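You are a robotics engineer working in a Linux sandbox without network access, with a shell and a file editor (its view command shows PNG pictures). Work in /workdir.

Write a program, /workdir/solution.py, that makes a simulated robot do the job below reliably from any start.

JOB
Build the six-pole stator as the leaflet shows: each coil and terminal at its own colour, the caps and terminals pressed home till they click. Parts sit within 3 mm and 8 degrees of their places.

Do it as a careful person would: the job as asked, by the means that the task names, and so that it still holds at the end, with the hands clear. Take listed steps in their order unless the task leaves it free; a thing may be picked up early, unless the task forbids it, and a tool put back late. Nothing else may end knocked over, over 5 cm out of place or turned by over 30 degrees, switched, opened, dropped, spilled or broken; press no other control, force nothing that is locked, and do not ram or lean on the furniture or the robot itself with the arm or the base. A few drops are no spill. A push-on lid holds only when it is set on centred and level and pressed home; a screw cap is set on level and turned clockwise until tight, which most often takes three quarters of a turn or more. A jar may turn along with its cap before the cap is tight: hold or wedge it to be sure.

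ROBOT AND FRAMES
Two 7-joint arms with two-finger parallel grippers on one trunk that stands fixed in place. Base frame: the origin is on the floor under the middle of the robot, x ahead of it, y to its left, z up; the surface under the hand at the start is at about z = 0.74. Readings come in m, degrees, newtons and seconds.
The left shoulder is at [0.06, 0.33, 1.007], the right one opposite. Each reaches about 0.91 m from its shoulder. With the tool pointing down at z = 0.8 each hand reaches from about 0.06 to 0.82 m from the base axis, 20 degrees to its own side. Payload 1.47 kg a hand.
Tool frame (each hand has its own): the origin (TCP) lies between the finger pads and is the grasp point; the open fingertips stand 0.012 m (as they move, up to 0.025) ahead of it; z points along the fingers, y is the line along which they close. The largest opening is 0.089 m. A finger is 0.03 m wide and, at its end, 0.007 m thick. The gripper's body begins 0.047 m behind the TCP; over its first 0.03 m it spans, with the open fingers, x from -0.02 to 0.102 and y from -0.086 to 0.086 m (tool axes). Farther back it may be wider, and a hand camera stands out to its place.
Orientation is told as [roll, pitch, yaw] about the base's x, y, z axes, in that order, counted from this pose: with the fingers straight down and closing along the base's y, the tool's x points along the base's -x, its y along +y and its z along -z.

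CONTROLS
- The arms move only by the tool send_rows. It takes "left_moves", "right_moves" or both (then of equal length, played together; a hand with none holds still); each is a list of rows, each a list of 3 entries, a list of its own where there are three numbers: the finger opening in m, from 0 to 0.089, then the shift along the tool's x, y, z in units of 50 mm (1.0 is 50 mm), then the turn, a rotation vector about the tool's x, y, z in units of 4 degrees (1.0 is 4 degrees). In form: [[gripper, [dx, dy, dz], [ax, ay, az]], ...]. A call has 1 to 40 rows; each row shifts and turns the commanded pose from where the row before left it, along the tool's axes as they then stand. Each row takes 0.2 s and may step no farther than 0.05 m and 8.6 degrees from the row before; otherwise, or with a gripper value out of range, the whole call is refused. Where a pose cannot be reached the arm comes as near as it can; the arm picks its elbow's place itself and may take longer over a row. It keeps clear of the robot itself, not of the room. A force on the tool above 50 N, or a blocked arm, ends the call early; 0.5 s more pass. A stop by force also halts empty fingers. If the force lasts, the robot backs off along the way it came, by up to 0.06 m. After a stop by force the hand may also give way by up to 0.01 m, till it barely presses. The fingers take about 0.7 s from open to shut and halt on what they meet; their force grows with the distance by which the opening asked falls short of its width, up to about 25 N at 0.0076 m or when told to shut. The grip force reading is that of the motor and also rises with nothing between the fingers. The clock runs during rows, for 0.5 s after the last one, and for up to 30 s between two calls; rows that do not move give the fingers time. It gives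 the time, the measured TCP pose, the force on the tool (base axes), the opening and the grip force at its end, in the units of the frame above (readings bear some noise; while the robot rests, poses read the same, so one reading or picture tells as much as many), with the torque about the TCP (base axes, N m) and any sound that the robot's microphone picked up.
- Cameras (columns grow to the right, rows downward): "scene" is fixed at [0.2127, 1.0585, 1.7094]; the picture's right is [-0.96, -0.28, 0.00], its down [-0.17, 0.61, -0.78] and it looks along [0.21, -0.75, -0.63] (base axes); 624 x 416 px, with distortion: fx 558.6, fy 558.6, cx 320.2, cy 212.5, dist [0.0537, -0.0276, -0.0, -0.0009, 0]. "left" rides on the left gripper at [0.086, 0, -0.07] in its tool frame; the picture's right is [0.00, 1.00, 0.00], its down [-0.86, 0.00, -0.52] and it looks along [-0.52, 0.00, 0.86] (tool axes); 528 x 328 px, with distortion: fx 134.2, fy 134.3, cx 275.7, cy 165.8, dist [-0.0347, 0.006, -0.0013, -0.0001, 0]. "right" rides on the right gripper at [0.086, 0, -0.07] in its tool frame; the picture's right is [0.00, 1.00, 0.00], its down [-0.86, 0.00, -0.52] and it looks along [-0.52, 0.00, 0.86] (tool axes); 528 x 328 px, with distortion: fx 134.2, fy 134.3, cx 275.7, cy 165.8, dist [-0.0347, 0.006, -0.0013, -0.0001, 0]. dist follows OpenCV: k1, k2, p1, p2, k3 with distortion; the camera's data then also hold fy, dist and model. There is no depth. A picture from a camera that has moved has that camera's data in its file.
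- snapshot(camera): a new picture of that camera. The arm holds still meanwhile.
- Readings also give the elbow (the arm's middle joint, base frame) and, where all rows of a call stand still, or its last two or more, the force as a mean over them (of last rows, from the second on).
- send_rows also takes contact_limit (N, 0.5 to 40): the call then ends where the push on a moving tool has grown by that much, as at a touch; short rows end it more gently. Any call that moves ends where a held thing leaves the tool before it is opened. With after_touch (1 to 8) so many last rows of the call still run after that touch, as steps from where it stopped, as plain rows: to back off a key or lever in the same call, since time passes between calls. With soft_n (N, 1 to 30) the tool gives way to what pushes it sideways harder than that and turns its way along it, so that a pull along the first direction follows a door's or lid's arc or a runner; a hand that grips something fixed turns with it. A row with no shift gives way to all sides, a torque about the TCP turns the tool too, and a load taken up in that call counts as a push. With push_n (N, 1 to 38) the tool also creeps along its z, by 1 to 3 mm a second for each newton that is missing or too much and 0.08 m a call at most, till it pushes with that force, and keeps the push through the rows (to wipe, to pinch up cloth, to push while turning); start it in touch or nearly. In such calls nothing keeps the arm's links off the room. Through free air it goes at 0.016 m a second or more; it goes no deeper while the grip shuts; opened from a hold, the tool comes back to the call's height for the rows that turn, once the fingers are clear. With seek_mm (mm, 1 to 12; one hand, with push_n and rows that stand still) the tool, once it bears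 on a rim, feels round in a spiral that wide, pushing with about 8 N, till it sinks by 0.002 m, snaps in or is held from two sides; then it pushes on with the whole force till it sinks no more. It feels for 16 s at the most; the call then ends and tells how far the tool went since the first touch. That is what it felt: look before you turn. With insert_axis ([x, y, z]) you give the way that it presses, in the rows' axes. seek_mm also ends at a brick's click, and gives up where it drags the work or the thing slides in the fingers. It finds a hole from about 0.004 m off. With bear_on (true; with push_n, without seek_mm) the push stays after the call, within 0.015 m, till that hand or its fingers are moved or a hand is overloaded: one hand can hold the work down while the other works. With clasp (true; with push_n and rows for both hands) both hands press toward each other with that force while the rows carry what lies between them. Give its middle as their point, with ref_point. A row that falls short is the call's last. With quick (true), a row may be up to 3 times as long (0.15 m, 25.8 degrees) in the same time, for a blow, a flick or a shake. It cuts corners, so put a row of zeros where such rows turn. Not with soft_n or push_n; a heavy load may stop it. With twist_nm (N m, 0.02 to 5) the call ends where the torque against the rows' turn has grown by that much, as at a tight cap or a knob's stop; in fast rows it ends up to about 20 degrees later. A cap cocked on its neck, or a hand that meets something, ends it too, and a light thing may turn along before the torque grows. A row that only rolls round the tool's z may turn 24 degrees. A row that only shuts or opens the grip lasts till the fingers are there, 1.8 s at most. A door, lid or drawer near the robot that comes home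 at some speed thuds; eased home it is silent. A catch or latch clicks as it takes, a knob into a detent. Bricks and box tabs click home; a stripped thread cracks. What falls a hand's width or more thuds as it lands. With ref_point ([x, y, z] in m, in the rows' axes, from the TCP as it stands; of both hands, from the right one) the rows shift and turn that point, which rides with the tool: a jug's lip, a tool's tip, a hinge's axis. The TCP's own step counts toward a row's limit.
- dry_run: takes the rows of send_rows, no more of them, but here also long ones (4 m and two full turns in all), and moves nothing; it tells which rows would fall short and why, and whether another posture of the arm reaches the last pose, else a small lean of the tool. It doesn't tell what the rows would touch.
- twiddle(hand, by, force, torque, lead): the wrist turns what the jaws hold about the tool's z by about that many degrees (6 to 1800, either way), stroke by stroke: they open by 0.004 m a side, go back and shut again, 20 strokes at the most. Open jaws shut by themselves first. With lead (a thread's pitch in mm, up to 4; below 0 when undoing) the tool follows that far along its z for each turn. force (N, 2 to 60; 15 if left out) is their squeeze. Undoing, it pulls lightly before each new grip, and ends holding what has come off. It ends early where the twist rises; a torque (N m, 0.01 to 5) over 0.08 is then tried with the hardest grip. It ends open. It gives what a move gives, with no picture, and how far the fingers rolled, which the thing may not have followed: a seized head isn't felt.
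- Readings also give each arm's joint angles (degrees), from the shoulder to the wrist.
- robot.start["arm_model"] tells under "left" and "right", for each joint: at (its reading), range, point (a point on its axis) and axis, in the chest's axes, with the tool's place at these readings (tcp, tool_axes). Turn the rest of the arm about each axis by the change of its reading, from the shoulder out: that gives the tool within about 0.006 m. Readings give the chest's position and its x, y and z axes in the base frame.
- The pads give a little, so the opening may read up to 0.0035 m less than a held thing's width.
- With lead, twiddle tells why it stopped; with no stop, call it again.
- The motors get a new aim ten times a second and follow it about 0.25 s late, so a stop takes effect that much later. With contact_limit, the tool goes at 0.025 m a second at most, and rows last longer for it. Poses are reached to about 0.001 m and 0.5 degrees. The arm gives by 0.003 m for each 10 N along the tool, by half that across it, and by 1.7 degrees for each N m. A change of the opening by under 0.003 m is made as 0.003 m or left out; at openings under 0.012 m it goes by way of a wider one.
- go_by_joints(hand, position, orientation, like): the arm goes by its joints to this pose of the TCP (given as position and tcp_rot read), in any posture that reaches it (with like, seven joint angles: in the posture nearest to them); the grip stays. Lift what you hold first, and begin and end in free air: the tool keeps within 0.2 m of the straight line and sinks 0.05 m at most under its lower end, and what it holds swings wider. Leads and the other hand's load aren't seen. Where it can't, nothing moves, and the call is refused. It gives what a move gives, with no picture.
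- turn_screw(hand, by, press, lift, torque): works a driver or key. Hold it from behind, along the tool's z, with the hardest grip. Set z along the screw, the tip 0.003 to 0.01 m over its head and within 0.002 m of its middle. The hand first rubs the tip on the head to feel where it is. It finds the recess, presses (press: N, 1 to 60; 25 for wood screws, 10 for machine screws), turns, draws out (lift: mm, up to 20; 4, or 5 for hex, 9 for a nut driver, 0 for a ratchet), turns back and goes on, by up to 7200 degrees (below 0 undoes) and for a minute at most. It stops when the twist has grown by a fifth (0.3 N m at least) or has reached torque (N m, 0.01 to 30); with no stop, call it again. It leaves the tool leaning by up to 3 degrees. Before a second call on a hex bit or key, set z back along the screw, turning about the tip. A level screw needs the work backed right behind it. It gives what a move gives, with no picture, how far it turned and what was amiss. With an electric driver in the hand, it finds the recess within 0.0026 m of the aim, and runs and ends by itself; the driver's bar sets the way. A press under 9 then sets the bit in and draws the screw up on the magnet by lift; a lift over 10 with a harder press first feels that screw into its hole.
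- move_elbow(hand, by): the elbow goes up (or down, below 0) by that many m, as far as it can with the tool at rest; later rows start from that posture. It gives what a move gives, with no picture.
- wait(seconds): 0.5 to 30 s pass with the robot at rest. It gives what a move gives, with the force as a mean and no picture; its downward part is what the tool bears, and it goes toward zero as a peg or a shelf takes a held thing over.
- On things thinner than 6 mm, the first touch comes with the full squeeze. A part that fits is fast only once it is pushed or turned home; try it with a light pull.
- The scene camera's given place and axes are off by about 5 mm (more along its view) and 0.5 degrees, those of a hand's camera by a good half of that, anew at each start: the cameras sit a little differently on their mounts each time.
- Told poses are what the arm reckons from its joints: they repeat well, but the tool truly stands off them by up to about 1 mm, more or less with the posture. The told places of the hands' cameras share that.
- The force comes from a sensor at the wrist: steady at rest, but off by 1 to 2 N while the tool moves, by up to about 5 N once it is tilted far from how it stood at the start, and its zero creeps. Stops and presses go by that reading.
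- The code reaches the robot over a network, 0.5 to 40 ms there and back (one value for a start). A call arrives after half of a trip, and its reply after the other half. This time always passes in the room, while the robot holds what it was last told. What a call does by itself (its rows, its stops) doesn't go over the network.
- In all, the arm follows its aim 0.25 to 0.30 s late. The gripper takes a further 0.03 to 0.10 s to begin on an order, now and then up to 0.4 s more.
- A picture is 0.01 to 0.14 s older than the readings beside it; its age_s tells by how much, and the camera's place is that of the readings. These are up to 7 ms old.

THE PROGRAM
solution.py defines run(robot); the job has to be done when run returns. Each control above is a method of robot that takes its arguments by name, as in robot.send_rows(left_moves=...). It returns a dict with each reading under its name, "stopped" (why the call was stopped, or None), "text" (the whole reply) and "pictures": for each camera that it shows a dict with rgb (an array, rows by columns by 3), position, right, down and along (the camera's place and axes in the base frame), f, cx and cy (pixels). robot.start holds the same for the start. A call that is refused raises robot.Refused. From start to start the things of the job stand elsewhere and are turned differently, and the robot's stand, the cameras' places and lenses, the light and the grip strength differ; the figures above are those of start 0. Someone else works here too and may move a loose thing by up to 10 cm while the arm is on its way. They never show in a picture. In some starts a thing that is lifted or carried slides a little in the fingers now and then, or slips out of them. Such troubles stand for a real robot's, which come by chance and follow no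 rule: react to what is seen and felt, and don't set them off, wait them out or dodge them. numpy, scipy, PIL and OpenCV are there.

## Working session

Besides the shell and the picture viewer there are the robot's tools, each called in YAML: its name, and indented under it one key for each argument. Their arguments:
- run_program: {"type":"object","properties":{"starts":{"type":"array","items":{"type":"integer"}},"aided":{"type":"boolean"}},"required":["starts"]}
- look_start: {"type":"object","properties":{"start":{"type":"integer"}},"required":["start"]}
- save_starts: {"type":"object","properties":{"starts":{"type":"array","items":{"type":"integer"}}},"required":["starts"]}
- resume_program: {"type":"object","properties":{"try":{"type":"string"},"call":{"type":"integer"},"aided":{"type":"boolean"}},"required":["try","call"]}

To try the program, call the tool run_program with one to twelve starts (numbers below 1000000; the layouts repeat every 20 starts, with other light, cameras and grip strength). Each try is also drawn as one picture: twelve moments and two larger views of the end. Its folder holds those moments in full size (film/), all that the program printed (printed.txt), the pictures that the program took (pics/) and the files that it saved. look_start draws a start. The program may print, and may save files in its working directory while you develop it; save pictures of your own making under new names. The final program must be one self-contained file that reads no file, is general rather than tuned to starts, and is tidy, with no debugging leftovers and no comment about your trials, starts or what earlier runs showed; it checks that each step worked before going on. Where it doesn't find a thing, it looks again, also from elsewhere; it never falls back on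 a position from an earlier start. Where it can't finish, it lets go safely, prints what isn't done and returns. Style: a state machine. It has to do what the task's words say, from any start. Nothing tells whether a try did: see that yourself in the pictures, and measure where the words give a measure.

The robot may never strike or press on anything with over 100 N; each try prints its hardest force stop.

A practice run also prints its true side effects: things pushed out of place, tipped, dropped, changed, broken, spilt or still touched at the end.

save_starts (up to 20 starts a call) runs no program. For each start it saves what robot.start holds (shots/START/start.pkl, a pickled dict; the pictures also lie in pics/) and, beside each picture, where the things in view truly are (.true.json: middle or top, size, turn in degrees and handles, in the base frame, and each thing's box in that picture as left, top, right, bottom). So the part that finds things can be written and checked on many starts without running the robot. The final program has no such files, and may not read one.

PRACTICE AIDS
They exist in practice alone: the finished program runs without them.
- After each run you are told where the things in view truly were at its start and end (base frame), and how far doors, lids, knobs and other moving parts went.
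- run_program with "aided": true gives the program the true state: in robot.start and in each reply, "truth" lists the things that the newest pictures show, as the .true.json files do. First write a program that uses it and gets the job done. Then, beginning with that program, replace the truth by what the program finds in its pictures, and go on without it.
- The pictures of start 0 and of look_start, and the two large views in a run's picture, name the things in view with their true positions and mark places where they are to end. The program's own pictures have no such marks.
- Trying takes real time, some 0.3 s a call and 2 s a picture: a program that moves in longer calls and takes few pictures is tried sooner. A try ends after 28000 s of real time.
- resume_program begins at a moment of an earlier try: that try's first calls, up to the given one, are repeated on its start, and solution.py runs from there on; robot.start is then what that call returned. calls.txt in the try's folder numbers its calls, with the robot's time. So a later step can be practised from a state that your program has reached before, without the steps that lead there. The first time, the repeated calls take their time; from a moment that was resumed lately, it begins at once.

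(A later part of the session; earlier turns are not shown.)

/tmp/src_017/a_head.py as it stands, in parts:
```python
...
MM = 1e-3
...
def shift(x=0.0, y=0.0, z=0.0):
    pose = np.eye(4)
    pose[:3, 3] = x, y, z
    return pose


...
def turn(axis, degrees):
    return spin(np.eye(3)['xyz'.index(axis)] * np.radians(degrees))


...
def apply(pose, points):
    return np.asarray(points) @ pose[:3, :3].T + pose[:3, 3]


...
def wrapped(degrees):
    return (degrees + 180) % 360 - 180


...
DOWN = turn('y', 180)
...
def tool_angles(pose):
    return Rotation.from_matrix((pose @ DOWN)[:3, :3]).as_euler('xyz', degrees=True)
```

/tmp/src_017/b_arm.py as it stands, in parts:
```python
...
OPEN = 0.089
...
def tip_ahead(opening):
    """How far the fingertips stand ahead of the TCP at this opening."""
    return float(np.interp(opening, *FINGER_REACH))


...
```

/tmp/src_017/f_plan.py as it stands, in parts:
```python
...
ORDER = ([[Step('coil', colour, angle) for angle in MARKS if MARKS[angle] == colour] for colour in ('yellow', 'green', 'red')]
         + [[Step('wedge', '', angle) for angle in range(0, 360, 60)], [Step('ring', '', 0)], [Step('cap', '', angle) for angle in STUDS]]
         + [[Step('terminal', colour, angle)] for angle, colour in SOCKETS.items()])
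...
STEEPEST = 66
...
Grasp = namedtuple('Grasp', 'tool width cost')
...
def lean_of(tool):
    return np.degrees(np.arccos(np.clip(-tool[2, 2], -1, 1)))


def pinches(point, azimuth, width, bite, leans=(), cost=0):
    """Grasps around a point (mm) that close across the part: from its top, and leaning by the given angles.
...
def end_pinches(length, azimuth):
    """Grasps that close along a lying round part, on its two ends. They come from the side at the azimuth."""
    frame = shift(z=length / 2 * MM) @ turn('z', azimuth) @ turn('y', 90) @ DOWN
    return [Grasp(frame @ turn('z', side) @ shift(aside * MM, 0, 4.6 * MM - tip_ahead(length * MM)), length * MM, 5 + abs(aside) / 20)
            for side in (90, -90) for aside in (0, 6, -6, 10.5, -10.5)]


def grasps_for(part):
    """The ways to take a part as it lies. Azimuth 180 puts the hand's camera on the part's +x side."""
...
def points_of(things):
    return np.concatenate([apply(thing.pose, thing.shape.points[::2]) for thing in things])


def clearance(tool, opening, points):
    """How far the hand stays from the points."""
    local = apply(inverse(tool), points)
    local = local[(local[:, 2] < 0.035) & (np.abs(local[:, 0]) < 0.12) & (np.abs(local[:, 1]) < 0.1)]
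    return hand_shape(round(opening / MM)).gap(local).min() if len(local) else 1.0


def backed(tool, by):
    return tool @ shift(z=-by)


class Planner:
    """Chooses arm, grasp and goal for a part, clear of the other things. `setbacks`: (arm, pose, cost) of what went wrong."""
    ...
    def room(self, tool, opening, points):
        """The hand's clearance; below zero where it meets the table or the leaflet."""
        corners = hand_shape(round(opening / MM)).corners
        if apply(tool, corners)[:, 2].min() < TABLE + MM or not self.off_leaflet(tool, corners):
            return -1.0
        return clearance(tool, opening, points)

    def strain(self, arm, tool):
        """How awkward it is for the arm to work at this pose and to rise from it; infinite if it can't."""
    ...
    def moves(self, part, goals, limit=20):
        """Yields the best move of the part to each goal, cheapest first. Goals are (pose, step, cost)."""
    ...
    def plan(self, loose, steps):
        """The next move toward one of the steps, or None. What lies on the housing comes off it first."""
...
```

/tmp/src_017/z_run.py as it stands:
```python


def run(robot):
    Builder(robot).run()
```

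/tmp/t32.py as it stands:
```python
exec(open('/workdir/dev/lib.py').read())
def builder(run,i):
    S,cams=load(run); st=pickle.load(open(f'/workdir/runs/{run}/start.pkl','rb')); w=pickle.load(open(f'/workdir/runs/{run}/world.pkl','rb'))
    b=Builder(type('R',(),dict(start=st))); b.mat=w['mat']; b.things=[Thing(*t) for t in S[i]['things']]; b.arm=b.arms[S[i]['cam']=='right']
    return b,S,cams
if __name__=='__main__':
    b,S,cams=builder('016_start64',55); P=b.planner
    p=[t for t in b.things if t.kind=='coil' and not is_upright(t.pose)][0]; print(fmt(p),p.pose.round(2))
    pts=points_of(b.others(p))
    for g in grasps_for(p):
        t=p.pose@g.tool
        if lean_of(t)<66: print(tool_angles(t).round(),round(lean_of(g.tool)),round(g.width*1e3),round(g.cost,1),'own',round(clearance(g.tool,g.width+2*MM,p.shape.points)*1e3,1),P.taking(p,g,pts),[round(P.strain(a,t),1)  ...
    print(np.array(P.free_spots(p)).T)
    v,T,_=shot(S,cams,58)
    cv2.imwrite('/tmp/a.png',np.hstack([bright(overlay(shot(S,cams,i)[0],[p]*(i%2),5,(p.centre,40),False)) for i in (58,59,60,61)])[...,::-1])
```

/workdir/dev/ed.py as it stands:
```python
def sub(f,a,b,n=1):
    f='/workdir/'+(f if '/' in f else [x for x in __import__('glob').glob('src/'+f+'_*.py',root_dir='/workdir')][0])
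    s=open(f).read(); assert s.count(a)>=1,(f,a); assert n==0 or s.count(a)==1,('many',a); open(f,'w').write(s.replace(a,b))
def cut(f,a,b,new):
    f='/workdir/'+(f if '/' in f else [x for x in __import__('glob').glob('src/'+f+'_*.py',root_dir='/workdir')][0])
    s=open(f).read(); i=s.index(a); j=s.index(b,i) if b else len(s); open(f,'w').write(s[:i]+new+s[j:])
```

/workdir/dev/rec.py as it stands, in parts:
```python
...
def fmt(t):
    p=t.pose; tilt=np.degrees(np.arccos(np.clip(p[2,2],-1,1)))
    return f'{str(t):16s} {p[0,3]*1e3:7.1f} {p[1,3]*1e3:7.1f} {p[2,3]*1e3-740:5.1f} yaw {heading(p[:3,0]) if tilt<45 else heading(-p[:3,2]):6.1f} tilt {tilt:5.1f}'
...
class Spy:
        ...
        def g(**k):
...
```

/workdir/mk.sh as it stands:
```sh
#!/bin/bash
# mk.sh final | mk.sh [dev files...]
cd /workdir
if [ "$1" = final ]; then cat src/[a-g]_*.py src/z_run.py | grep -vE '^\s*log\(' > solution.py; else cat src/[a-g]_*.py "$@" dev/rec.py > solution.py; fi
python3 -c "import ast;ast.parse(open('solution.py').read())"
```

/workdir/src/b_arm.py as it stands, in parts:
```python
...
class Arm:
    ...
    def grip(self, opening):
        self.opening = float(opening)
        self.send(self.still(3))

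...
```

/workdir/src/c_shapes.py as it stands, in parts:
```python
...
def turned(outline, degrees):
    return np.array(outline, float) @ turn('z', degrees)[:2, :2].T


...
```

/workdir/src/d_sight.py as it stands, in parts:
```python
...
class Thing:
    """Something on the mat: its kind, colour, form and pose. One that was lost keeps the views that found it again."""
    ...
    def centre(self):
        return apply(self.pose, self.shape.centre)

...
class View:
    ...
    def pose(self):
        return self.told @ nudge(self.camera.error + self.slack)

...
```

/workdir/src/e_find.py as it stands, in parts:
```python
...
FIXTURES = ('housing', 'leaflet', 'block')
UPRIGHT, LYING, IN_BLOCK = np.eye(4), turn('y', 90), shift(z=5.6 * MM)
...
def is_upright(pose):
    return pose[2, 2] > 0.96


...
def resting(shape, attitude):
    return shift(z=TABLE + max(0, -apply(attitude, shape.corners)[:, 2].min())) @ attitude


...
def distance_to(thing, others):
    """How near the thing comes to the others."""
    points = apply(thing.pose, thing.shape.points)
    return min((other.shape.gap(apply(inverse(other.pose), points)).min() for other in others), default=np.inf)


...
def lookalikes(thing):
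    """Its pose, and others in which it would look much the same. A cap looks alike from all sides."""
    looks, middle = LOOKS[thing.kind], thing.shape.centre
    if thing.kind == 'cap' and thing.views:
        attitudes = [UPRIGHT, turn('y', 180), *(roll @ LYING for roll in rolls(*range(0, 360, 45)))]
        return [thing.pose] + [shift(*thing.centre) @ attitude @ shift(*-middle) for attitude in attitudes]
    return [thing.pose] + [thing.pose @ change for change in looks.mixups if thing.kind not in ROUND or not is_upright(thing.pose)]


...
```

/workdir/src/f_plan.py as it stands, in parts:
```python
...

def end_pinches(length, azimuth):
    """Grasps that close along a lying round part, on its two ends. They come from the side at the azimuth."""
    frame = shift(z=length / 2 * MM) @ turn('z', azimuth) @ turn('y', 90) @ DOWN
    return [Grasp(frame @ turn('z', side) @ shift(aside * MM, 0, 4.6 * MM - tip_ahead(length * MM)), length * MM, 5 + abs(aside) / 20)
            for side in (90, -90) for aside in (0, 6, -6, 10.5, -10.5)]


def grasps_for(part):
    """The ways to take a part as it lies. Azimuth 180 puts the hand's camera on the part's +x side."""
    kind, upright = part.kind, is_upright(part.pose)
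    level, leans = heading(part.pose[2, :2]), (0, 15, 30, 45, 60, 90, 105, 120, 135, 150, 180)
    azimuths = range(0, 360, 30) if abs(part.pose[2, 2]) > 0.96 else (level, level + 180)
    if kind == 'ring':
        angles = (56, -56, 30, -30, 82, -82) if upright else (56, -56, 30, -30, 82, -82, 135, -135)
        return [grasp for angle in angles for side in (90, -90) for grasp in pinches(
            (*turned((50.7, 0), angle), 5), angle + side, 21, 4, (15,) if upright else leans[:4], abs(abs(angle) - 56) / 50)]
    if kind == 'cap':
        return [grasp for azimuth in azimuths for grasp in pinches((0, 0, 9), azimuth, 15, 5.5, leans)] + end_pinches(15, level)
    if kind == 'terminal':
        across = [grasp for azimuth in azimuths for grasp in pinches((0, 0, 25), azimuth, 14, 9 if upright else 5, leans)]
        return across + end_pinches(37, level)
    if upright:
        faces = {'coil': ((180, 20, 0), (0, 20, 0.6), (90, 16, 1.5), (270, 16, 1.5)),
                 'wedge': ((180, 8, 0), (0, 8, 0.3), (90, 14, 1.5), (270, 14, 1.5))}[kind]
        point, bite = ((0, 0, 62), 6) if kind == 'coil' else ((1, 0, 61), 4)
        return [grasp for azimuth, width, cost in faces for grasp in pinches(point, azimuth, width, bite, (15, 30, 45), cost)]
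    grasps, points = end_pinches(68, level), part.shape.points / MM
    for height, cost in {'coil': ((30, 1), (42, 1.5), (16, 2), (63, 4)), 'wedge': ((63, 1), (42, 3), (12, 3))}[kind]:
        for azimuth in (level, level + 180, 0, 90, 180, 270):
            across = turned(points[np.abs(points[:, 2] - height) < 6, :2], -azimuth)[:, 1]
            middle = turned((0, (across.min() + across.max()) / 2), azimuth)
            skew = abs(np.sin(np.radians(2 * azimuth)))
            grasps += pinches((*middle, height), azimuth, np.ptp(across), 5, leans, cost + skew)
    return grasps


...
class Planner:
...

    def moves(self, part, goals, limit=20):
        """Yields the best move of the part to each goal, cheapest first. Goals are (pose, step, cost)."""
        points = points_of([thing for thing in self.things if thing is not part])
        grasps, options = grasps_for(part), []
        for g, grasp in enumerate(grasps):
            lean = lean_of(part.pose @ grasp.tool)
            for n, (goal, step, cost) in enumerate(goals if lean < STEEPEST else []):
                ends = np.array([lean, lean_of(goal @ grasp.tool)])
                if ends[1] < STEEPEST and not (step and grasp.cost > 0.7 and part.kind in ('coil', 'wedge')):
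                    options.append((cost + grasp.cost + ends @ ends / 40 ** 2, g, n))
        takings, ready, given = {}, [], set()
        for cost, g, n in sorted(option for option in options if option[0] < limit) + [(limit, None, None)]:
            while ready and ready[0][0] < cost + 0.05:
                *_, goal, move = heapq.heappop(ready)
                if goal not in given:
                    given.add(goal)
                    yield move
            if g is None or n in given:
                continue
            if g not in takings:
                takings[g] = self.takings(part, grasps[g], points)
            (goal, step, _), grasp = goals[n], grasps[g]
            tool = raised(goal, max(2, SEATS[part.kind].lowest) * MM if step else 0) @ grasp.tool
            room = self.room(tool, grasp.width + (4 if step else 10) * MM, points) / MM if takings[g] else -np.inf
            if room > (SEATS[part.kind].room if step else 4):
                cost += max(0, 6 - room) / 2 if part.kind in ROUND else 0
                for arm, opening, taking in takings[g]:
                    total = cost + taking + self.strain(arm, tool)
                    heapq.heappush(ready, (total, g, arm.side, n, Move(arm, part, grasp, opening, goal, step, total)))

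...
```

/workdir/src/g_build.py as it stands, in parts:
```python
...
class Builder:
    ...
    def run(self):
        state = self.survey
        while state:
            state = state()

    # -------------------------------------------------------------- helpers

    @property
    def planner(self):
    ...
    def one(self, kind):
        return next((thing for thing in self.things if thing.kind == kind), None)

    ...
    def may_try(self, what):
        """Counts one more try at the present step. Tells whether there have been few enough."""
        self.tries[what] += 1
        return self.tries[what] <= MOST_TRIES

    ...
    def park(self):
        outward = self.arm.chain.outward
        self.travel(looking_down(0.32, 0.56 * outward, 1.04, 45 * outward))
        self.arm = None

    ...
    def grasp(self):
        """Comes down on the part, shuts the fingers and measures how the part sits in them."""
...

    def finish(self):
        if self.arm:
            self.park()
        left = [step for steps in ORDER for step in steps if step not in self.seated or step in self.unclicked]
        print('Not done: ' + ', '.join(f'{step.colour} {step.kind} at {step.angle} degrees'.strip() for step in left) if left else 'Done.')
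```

```bash
cd /workdir; python3 - <<'EOF'
exec(open('/workdir/dev/ed.py').read())
cut('f','def end_pinches(','def grasps_for(','''def end_pinches(height, azimuth, widths):
    """Grasps from the side at the azimuth that close along a lying part. `widths`: by the angle to its axis."""
    frame = shift(z=height * MM) @ turn('z', azimuth) @ turn('y', 90) @ DOWN
    holds = [(0, aside) for aside in (0, 6, -6, 10.5, -10.5)] + list(itertools.product((20, -20), (10.5, -10.5)))
    return [Grasp(frame @ turn('z', side + skew) @ turn('y', lean) @ shift(aside * MM, 0, 4.6 * MM - tip_ahead(width * MM)),
                  width * MM, 5 + (abs(aside) + abs(lean)) / 20 + 2 * bool(skew))
            for skew, width in widths.items() for side in (90, -90) for lean, aside in holds]


''')
sub('f',"""        return [grasp for azimuth in azimuths for grasp in pinches((0, 0, 9), azimuth, 15, 5.5, leans)] + end_pinches(15, level)
""","""        across = [grasp for azimuth in azimuths for grasp in pinches((0, 0, 9), azimuth, 15, 5.5, leans)]
        return across + end_pinches(7.5, level, {0: 15, 30: 20.5, -30: 20.5, 60: 20.5, -60: 20.5})
""")
sub('f',"return across + end_pinches(37, level)","return across + end_pinches(18.5, level, {0: 37, 25: 36, -25: 36}) + end_pinches(22, level, {60: 22, -60: 22})")
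sub('f',"grasps, points = end_pinches(68, level),","grasps, points = end_pinches(34, level, {0: 68}),")
sub('e',"if thing.kind == 'cap' and thing.views:","if thing.kind == 'cap' and (thing.views or not is_upright(thing.pose)):")
sub('f',"""                if ends[1] < STEEPEST and not (step and grasp.cost > 0.7 and part.kind in ('coil', 'wedge')):""","""                if ends[1] < STEEPEST and not (step and grasp.cost > 0.7 and part.kind in ('coil', 'wedge')):""")
EOF
cat /tmp/t35.py; cat > /tmp/t38.py <<'EOF'
exec(open('/tmp/t32.py').read().split("if __name__")[0])
b,S,cams=builder('017_start105',241); H=b.one('housing'); print(fmt(H))
b.seated={}; loose0=[t for t in b.things if t.kind not in FIXTURES and np.linalg.norm((t.centre-H.centre)[:2])>0.1]
base=list(b.things); rng=np.random.default_rng(1)
for kind,colour,steps in (('cap','',ORDER[5][2:]),('terminal','red',ORDER[6])):
  for n in range(14):
    a=rng.uniform(0,360); yaw=rng.uniform(0,360); up=kind=='cap' and n%5==4
    things=[t for t in base if not (t in loose0 and (t.kind,t.colour)==(kind,colour))]; loose=[t for t in loose0 if t in things]
    p=Thing(kind,colour,None); rest=turn('z',yaw)@resting(p.shape,UPRIGHT if up else LYING); rest=shift(*-apply(rest,p.shape.centre)[:2])@rest
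    for r in np.arange(0.085,0.12,0.001):
        p.pose=shift(*(H.centre[:2]*0+H.pose[:2,3]+turned((r,0),a)))@rest
        if distance_to(p,[H])>0.0005: break
    t0=time.time(); P=Planner(b.arms,things+[p],b.mat,b.arms[0],[]); m=P.plan(loose+[p],steps)
    print(kind,'up' if up else 'ly',round(a),round(wrapped(yaw-a)),'r',round(r*1e3),'->',m and (m.part is p,m.arm.side,round(m.cost,1),round(m.grasp.width*1e3),round(m.grasp.cost,1),tool_angles(m.part.pose@m.grasp.tool).round(),m.step is not None,is_upright(m.goal)),f'{time.time()-t0:.0f}s',flush=True)
EOF
timeout 570 python3 /tmp/t38.py
```

```text
exec(open('/tmp/t32.py').read().split("if __name__")[0])
def chain(b,steps,verbose=True,most=6):
    out=[]; t0=time.time()
    for k in range(most):
        m=b.planner.plan(b.loose_parts(),steps)
        if m is None: out.append('NONE'); break
        a=tool_angles(m.part.pose@m.grasp.tool); g=m.goal@m.grasp.tool
        out.append(f"{m.part.kind[:2]}{m.arm.side[0].upper()} w{m.grasp.width*1e3:.0f} z{apply(m.grasp.tool,(0,0,.02))[2]*1e3:.0f} {lean_of(m.part.pose@m.grasp.tool):.0f}>{lean_of(g):.0f} {'SEAT' if m.step else 'up' if is_upright(m.goal) else 'ly'} c{m.cost:.1f}")
        if m.step: break
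        m.part.pose=m.goal; b.arm=m.arm
    return ' | '.join(out)+f'  ({time.time()-t0:.0f}s)'
def prep(run,i):
    b,S,cams=builder(run,i); h=b.one('housing')
    for steps in ORDER:
        for s in steps:
            if s.kind=='terminal' and np.linalg.norm((b.one('ring').centre-h.centre)[:2])>0.03: continue
            for t in b.things:
                if t.kind==s.kind and apart(t.pose,seat_pose(s,b.one(SEATS[s.kind].base)))[0]<0.006: b.seated[s]=Move(None,t,None,None,None,s,0)
    return b
if __name__=='__main__':
    b=prep('016_start64',55); print(chain(b,[s for s in ORDER[2] if s not in b.seated]))
    b=prep('016_start79',44); b.things=[t for t in b.things if not(t.colour=='green' and is_upright(t.pose) and t.kind=='coil')]; print(chain(b,ORDER[1]))
    rng=np.random.default_rng(1)
    for kind,colour,n in (('coil','yellow',0),('wedge','',3)):
      for trial in range(14):
        run=['016_start64','016_start67','016_start68','016_start70','016_start71','016_start79'][trial%6]
        w=pickle.load(open(f'/workdir/runs/{run}/world.pkl','rb')); st=pickle.load(open(f'/workdir/runs/{run}/start.pkl','rb'))
        b=Builder(type('R',(),dict(start=st))); b.things=[Thing(*t) for t in w['things']]; b.mat=w['mat']; b.arm=b.arms[0]; h=b.one('housing')
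        for steps in ORDER[:n]:
            for s in steps:
                p=[t for t in b.loose_parts() if (t.kind,t.colour)==(s.kind,s.colour)][0]; p.pose=seat_pose(s,h); b.seated[s]=Move(None,p,None,None,None,s,0)
        p=[t for t in b.things if (t.kind,t.colour)==(kind,colour)][0]; c=p.centre
        for q in b.others(p):
            if (q.kind,q.colour)==(kind,colour): q.colour='other'
        pts=points_of(b.others(p))
        while True:
            k=rng.integers(len(LOOKS[kind].fallen)); pos=c[:2]+(h.centre-c)[:2]*rng.uniform(0,.7)+rng.normal(size=2)*.03
            p.pose=shift(*pos)@turn('z',rng.uniform(0,360))@resting(p.shape,LOOKS[kind].fallen[k])
            if p.shape.gap(apply(inverse(p.pose),pts)).min()>0 and np.linalg.norm((p.centre-h.centre)[:2])>0.09: break
        print(kind,k,'gap',round(p.shape.gap(apply(inverse(p.pose),pts)).min()*1e3),chain(b,ORDER[n]),flush=True)
housing            469.0    20.4   0.0 yaw    0.1 tilt   0.0
cap ly 184 158 r 92 -> (True, 'left', np.float64(17.7), 20, 7.5, array([-0.,  0., 12.]), False, np.False_) 2s
cap ly 52 -70 r 92 -> (True, 'left', np.float64(17.9), 20, 7.5, array([   0.,   -0., -138.]), False, np.False_) 2s
cap ly 112 40 r 93 -> None 1s
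cap ly 298 -151 r 92 -> (True, 'left', np.float64(18.0), 20, 7.5, array([ -0.,  -0., 117.]), False, np.False_) 2s
cap up 198 172 r 91 -> (False, 'left', np.float64(4.4), 14, 3.3, array([ -0.,  30., 161.]), False, np.False_) 5s
cap ly 271 -78 r 92 -> None 1s
cap ly 119 165 r 92 -> None 2s
cap ly 109 54 r 93 -> None 1s
cap ly 48 97 r 91 -> (True, 'left', np.float64(16.0), 15, 5.5, array([   0.,    0., -125.]), False, np.False_) 1s
cap up 73 21 r 91 -> (True, 'left', np.float64(1.1), 15, 0.3, array([   0.,   -0., -116.]), True, np.True_) 1s
cap ly 270 -169 r 91 -> None 2s
cap ly 175 178 r 91 -> (True, 'left', np.float64(16.5), 15, 4.8, array([-0., -0., -7.]), False, np.False_) 2s
cap ly 346 -85 r 91 -> None 2s
cap ly 195 -95 r 91 -> (False, 'left', np.float64(4.4), 14, 3.3, array([ -0.,  30., 161.]), False, np.False_) 2s
terminal ly 58 -69 r 92 -> (True, 'left', np.float64(12.1), 36, 7.5, array([   0.,    0., -126.]), False, np.False_) 3s
terminal ly 186 -144 r 100 -> (True, 'left', np.float64(13.4), 36, 7.5, array([ -0.,   0., -23.]), False, np.False_) 2s
terminal ly 224 55 r 94 -> (True, 'left', np.float64(14.3), 36, 7.5, array([ 0.,  0., 35.]), False, np.False_) 2s
terminal ly 221 110 r 93 -> (False, 'left', np.float64(4.4), 14, 3.3, array([ -0.,  30., 161.]), False, np.False_) 1s
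terminal ly 14 176 r 102 -> None 1s
terminal ly 165 -143 r 99 -> (True, 'right', np.float64(15.1), 36, 7.5, array([ -0.,   0., -43.]), False, np.False_) 2s
terminal ly 231 76 r 91 -> (False, 'left', np.float64(4.4), 14, 3.3, array([ -0.,  30., 161.]), False, np.False_) 1s
terminal ly 213 -120 r 95 -> (True, 'left', np.float64(12.6), 36, 7.5, array([-0.,  0., 29.]), False, np.False_) 3s
terminal ly 302 -119 r 95 -> (True, 'left', np.float64(12.5), 36, 7.5, array([ -0.,  -0., 118.]), False, np.False_) 3s
terminal ly 184 87 r 90 -> (True, 'left', np.float64(10.4), 37, 5.5, array([0., 0., 1.]), False, np.False_) 2s
terminal ly 53 -118 r 95 -> (True, 'left', np.float64(12.1), 36, 7.5, array([  -0.,    0., -130.]), False, np.False_) 3s
terminal ly 246 37 r 99 -> (False, 'left', np.float64(4.4), 14, 3.3, array([ -0.,  30., 161.]), False, np.False_) 1s
terminal ly 69 -140 r 99 -> (True, 'left', np.float64(13.1), 36, 7.5, array([   0.,    0., -136.]), False, np.False_) 2s
terminal ly 69 -40 r 98 -> (True, 'left', np.float64(11.9), 22, 7.3, array([   0.,   -0., -121.]), False, np.False_) 2s
```

```bash
cd /workdir; python3 - <<'EOF'
exec(open('/workdir/dev/ed.py').read())
sub('f',"def moves(self, part, goals, limit=20):","def moves(self, part, goals, limit=30):")
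EOF
cat >> /tmp/t38.py <<'EOF'
    if not m or m.part is not p:
        pts=points_of(things); R=sorted([(min(P.room(q,g.width+7*MM,pts) for q in (t,backed(t,.02),backed(t,.04))),round(g.width*1e3),round(clearance(g.tool,g.width+2*MM,p.shape.points)*1e3,1),tool_angles(t).round().tolist(),[round(P.strain(x,t),1) for x in b.arms]) for g in grasps_for(p) if lean_of(t:=p.pose@g.tool)<66],reverse=True)
        for r in R[:2]: print('     ',round(r[0]*1e3,1),*r[1:])
EOF
timeout 570 python3 /tmp/t38.py | sed 's/np.float64//g; s/array//' | grep -v "(True" | cut -c1-150
```

```text
housing            469.0    20.4   0.0 yaw    0.1 tilt   0.0
cap ly 112 40 r 93 -> None 1s
      -3.3 15 1.0 [-0.0, 60.0, 152.0] [inf, inf]
      -3.6 20 0.8 [-0.0, 20.0, 122.0] [(0.0), (0.9)]
cap up 198 172 r 91 -> (False, 'left', (4.4), 14, 3.3, ([ -0.,  30., 161.]), False, np.False_) 5s
      -0.4 15 1.0 [0.0, -0.0, 40.0] [(0.0), inf]
      -0.4 15 1.0 [0.0, -0.0, 40.0] [(0.0), inf]
cap ly 271 -78 r 92 -> None 2s
      0.4 15 1.0 [0.0, -0.0, 104.0] [(0.0), (0.0)]
      -4.1 15 1.0 [0.0, -0.0, 104.0] [(0.0), (0.0)]
cap ly 119 165 r 92 -> None 2s
      -2.3 15 1.0 [0.0, 60.0, 104.0] [(0.0), inf]
      -2.4 15 1.0 [0.0, 45.0, 104.0] [(0.0), inf]
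cap ly 109 54 r 93 -> None 2s
      -3.5 20 0.8 [0.0, -20.0, -77.0] [(0.0), (1.1)]
      -3.5 20 0.8 [0.0, 20.0, 103.0] [(0.0), (1.1)]
cap ly 270 -169 r 91 -> None 2s
      -3.1 15 1.0 [0.0, 60.0, -79.0] [inf, (0.0)]
      -3.3 15 1.0 [-0.0, -0.0, 101.0] [(0.0), (0.0)]
cap ly 346 -85 r 91 -> None 1s
      -3.8 20 1.2 [0.0, -0.0, 141.0] [(0.0), (0.0)]
      -6.4 20 1.3 [0.0, -20.0, 111.0] [(0.0), (0.0)]
cap ly 195 -95 r 91 -> (False, 'left', (4.4), 14, 3.3, ([ -0.,  30., 161.]), False, np.False_) 2s
      -0.5 15 1.0 [-0.0, -0.0, 10.0] [(0.0), (0.0)]
      -1.0 15 1.0 [-0.0, -0.0, 10.0] [(0.0), (0.0)]
terminal ly 221 110 r 93 -> (False, 'left', (4.4), 14, 3.3, ([ -0.,  30., 161.]), False, np.False_) 1s
      1.4 36 1.0 [0.0, 0.0, 35.0] [(0.0), inf]
      -3.1 36 1.0 [0.0, 0.0, 35.0] [(0.0), inf]
terminal ly 14 176 r 102 -> None 1s
      2.7 22 -0.9 [0.0, 0.0, -140.0] [(0.0), (0.0)]
      -1.8 22 -0.9 [0.0, 0.0, -140.0] [(0.0), (0.0)]
terminal ly 231 76 r 91 -> (False, 'left', (4.4), 14, 3.3, ([ -0.,  30., 161.]), False, np.False_) 1s
      -3.9 37 1.0 [0.0, 0.0, 37.0] [(0.0), inf]
      -4.3 36 0.9 [-0.0, 20.0, -118.0] [(0.3), (0.0)]
terminal ly 246 37 r 99 -> (False, 'left', (4.4), 14, 3.3, ([ -0.,  30., 161.]), False, np.False_) 1s
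      1.5 14 1.0 [-0.0, 60.0, -77.0] [inf, (0.0)]
      -2.0 22 1.2 [0.0, 0.0, 73.0] [(0.0), (0.0)]
```

```bash
cd /workdir; python3 - <<'EOF'
exec(open('/workdir/dev/ed.py').read())
sub('g',"""        while state:
            state = state()
""","""        while state:
            try:
                state = state()
            except self.robot.Refused:
                state = self.recover if self.may_try('recover') else self.report
""")
sub('g',"""    def finish(self):
        if self.arm:
            self.park()
        left""","""    def recover(self):
        \"\"\"A call was refused. What the hand holds goes back to where it lay.\"\"\"
        for arm in self.arms:
            arm.aim = arm.pose
        return self.put_back if self.held is not None else self.choose if self.one('housing') else self.survey

    def finish(self):
        if self.arm:
            self.park()
        return self.report

    def report(self):
        left""")
sub('b',"self.opening = float(opening)","self.opening = float(min(opening, OPEN))")
EOF
for r in runs/01[4-7]_*; do echo -n "$(basename $r): "; grep -E '^  press .* [1-9]$' $r/log.txt | awk '{printf "%s ", $2}'; echo; done; cat dev/sm.py; ./mk.sh
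```

```text
014_start20: 
014_start42: 
015_start43: 22 22 12 12 12 
015_start44: 30 22 22 
015_start45: 30 22 30 22 22 22 
015_start46: 22 22 22 
015_start48: 30 22 30 
015_start49: 30 22 30 22 22 
016_start64: 
016_start67: 22 30 22 22 22 22 
016_start68: 22 30 22 12 12 12 
016_start70: 22 30 30 22 22 22 
016_start71: 
016_start79: 
017_start100: 
017_start102: 
017_start105: 12 22 
017_start109: 30 12 
import re,sys,glob
for d in sorted(sum((glob.glob(f'/workdir/runs/{a}*') for a in sys.argv[1:]),[])):
    L=open(d+'/log.txt').read().split('\n'); out=[]; cur=''
    for l in L:
        l=re.sub(r'np\.float\d+\(([^)]*)\)',r'\1',l)
        if l.startswith('  plan'):
            out.append(cur); w=l.split(); k=[x for x in w if x in('coil','wedge','ring','cap','terminal')][0]; cur=k[:2]+('L' if 'left' in l else 'R')+('>' if 'None' in l else '')
        elif l.startswith('  NONE'): cur+=' NONE'
        elif l.startswith('FORCED'): cur+=' F'+re.sub(r'[ ]+',',',l[l.index('[')+1:-1].strip()).replace('.,',',')
        elif l.startswith('  peck'): cur+=' p%.0f'%float(l.strip(']').split()[-1])
        elif l.startswith('  press') and l.split()[-1]!='0': cur+=' P'+l.split()[1]
        elif l.startswith('STATE') and l.split()[1] not in('survey','choose','approach','grasp','carry','align','insert','release','check','press','set_down','finish','note_seated','inspect'): cur+=' '+l.split()[1][:4].upper()
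        elif 'go_b' in l: cur+=' j'
        elif 'Traceback' in l: cur+=' CRASH'
        elif 'REFUSED' in l: cur+=' REF'
        elif 'pop' in l: cur+=' POP'
        elif 'thud' in l: cur+=' thud'
    out.append(cur); print(d.split('/')[-1],re.sub(r'( SEAR( j)*){3,}',' SEAR*',' | '.join(out)).replace('p-0','p0')[:1800])
```

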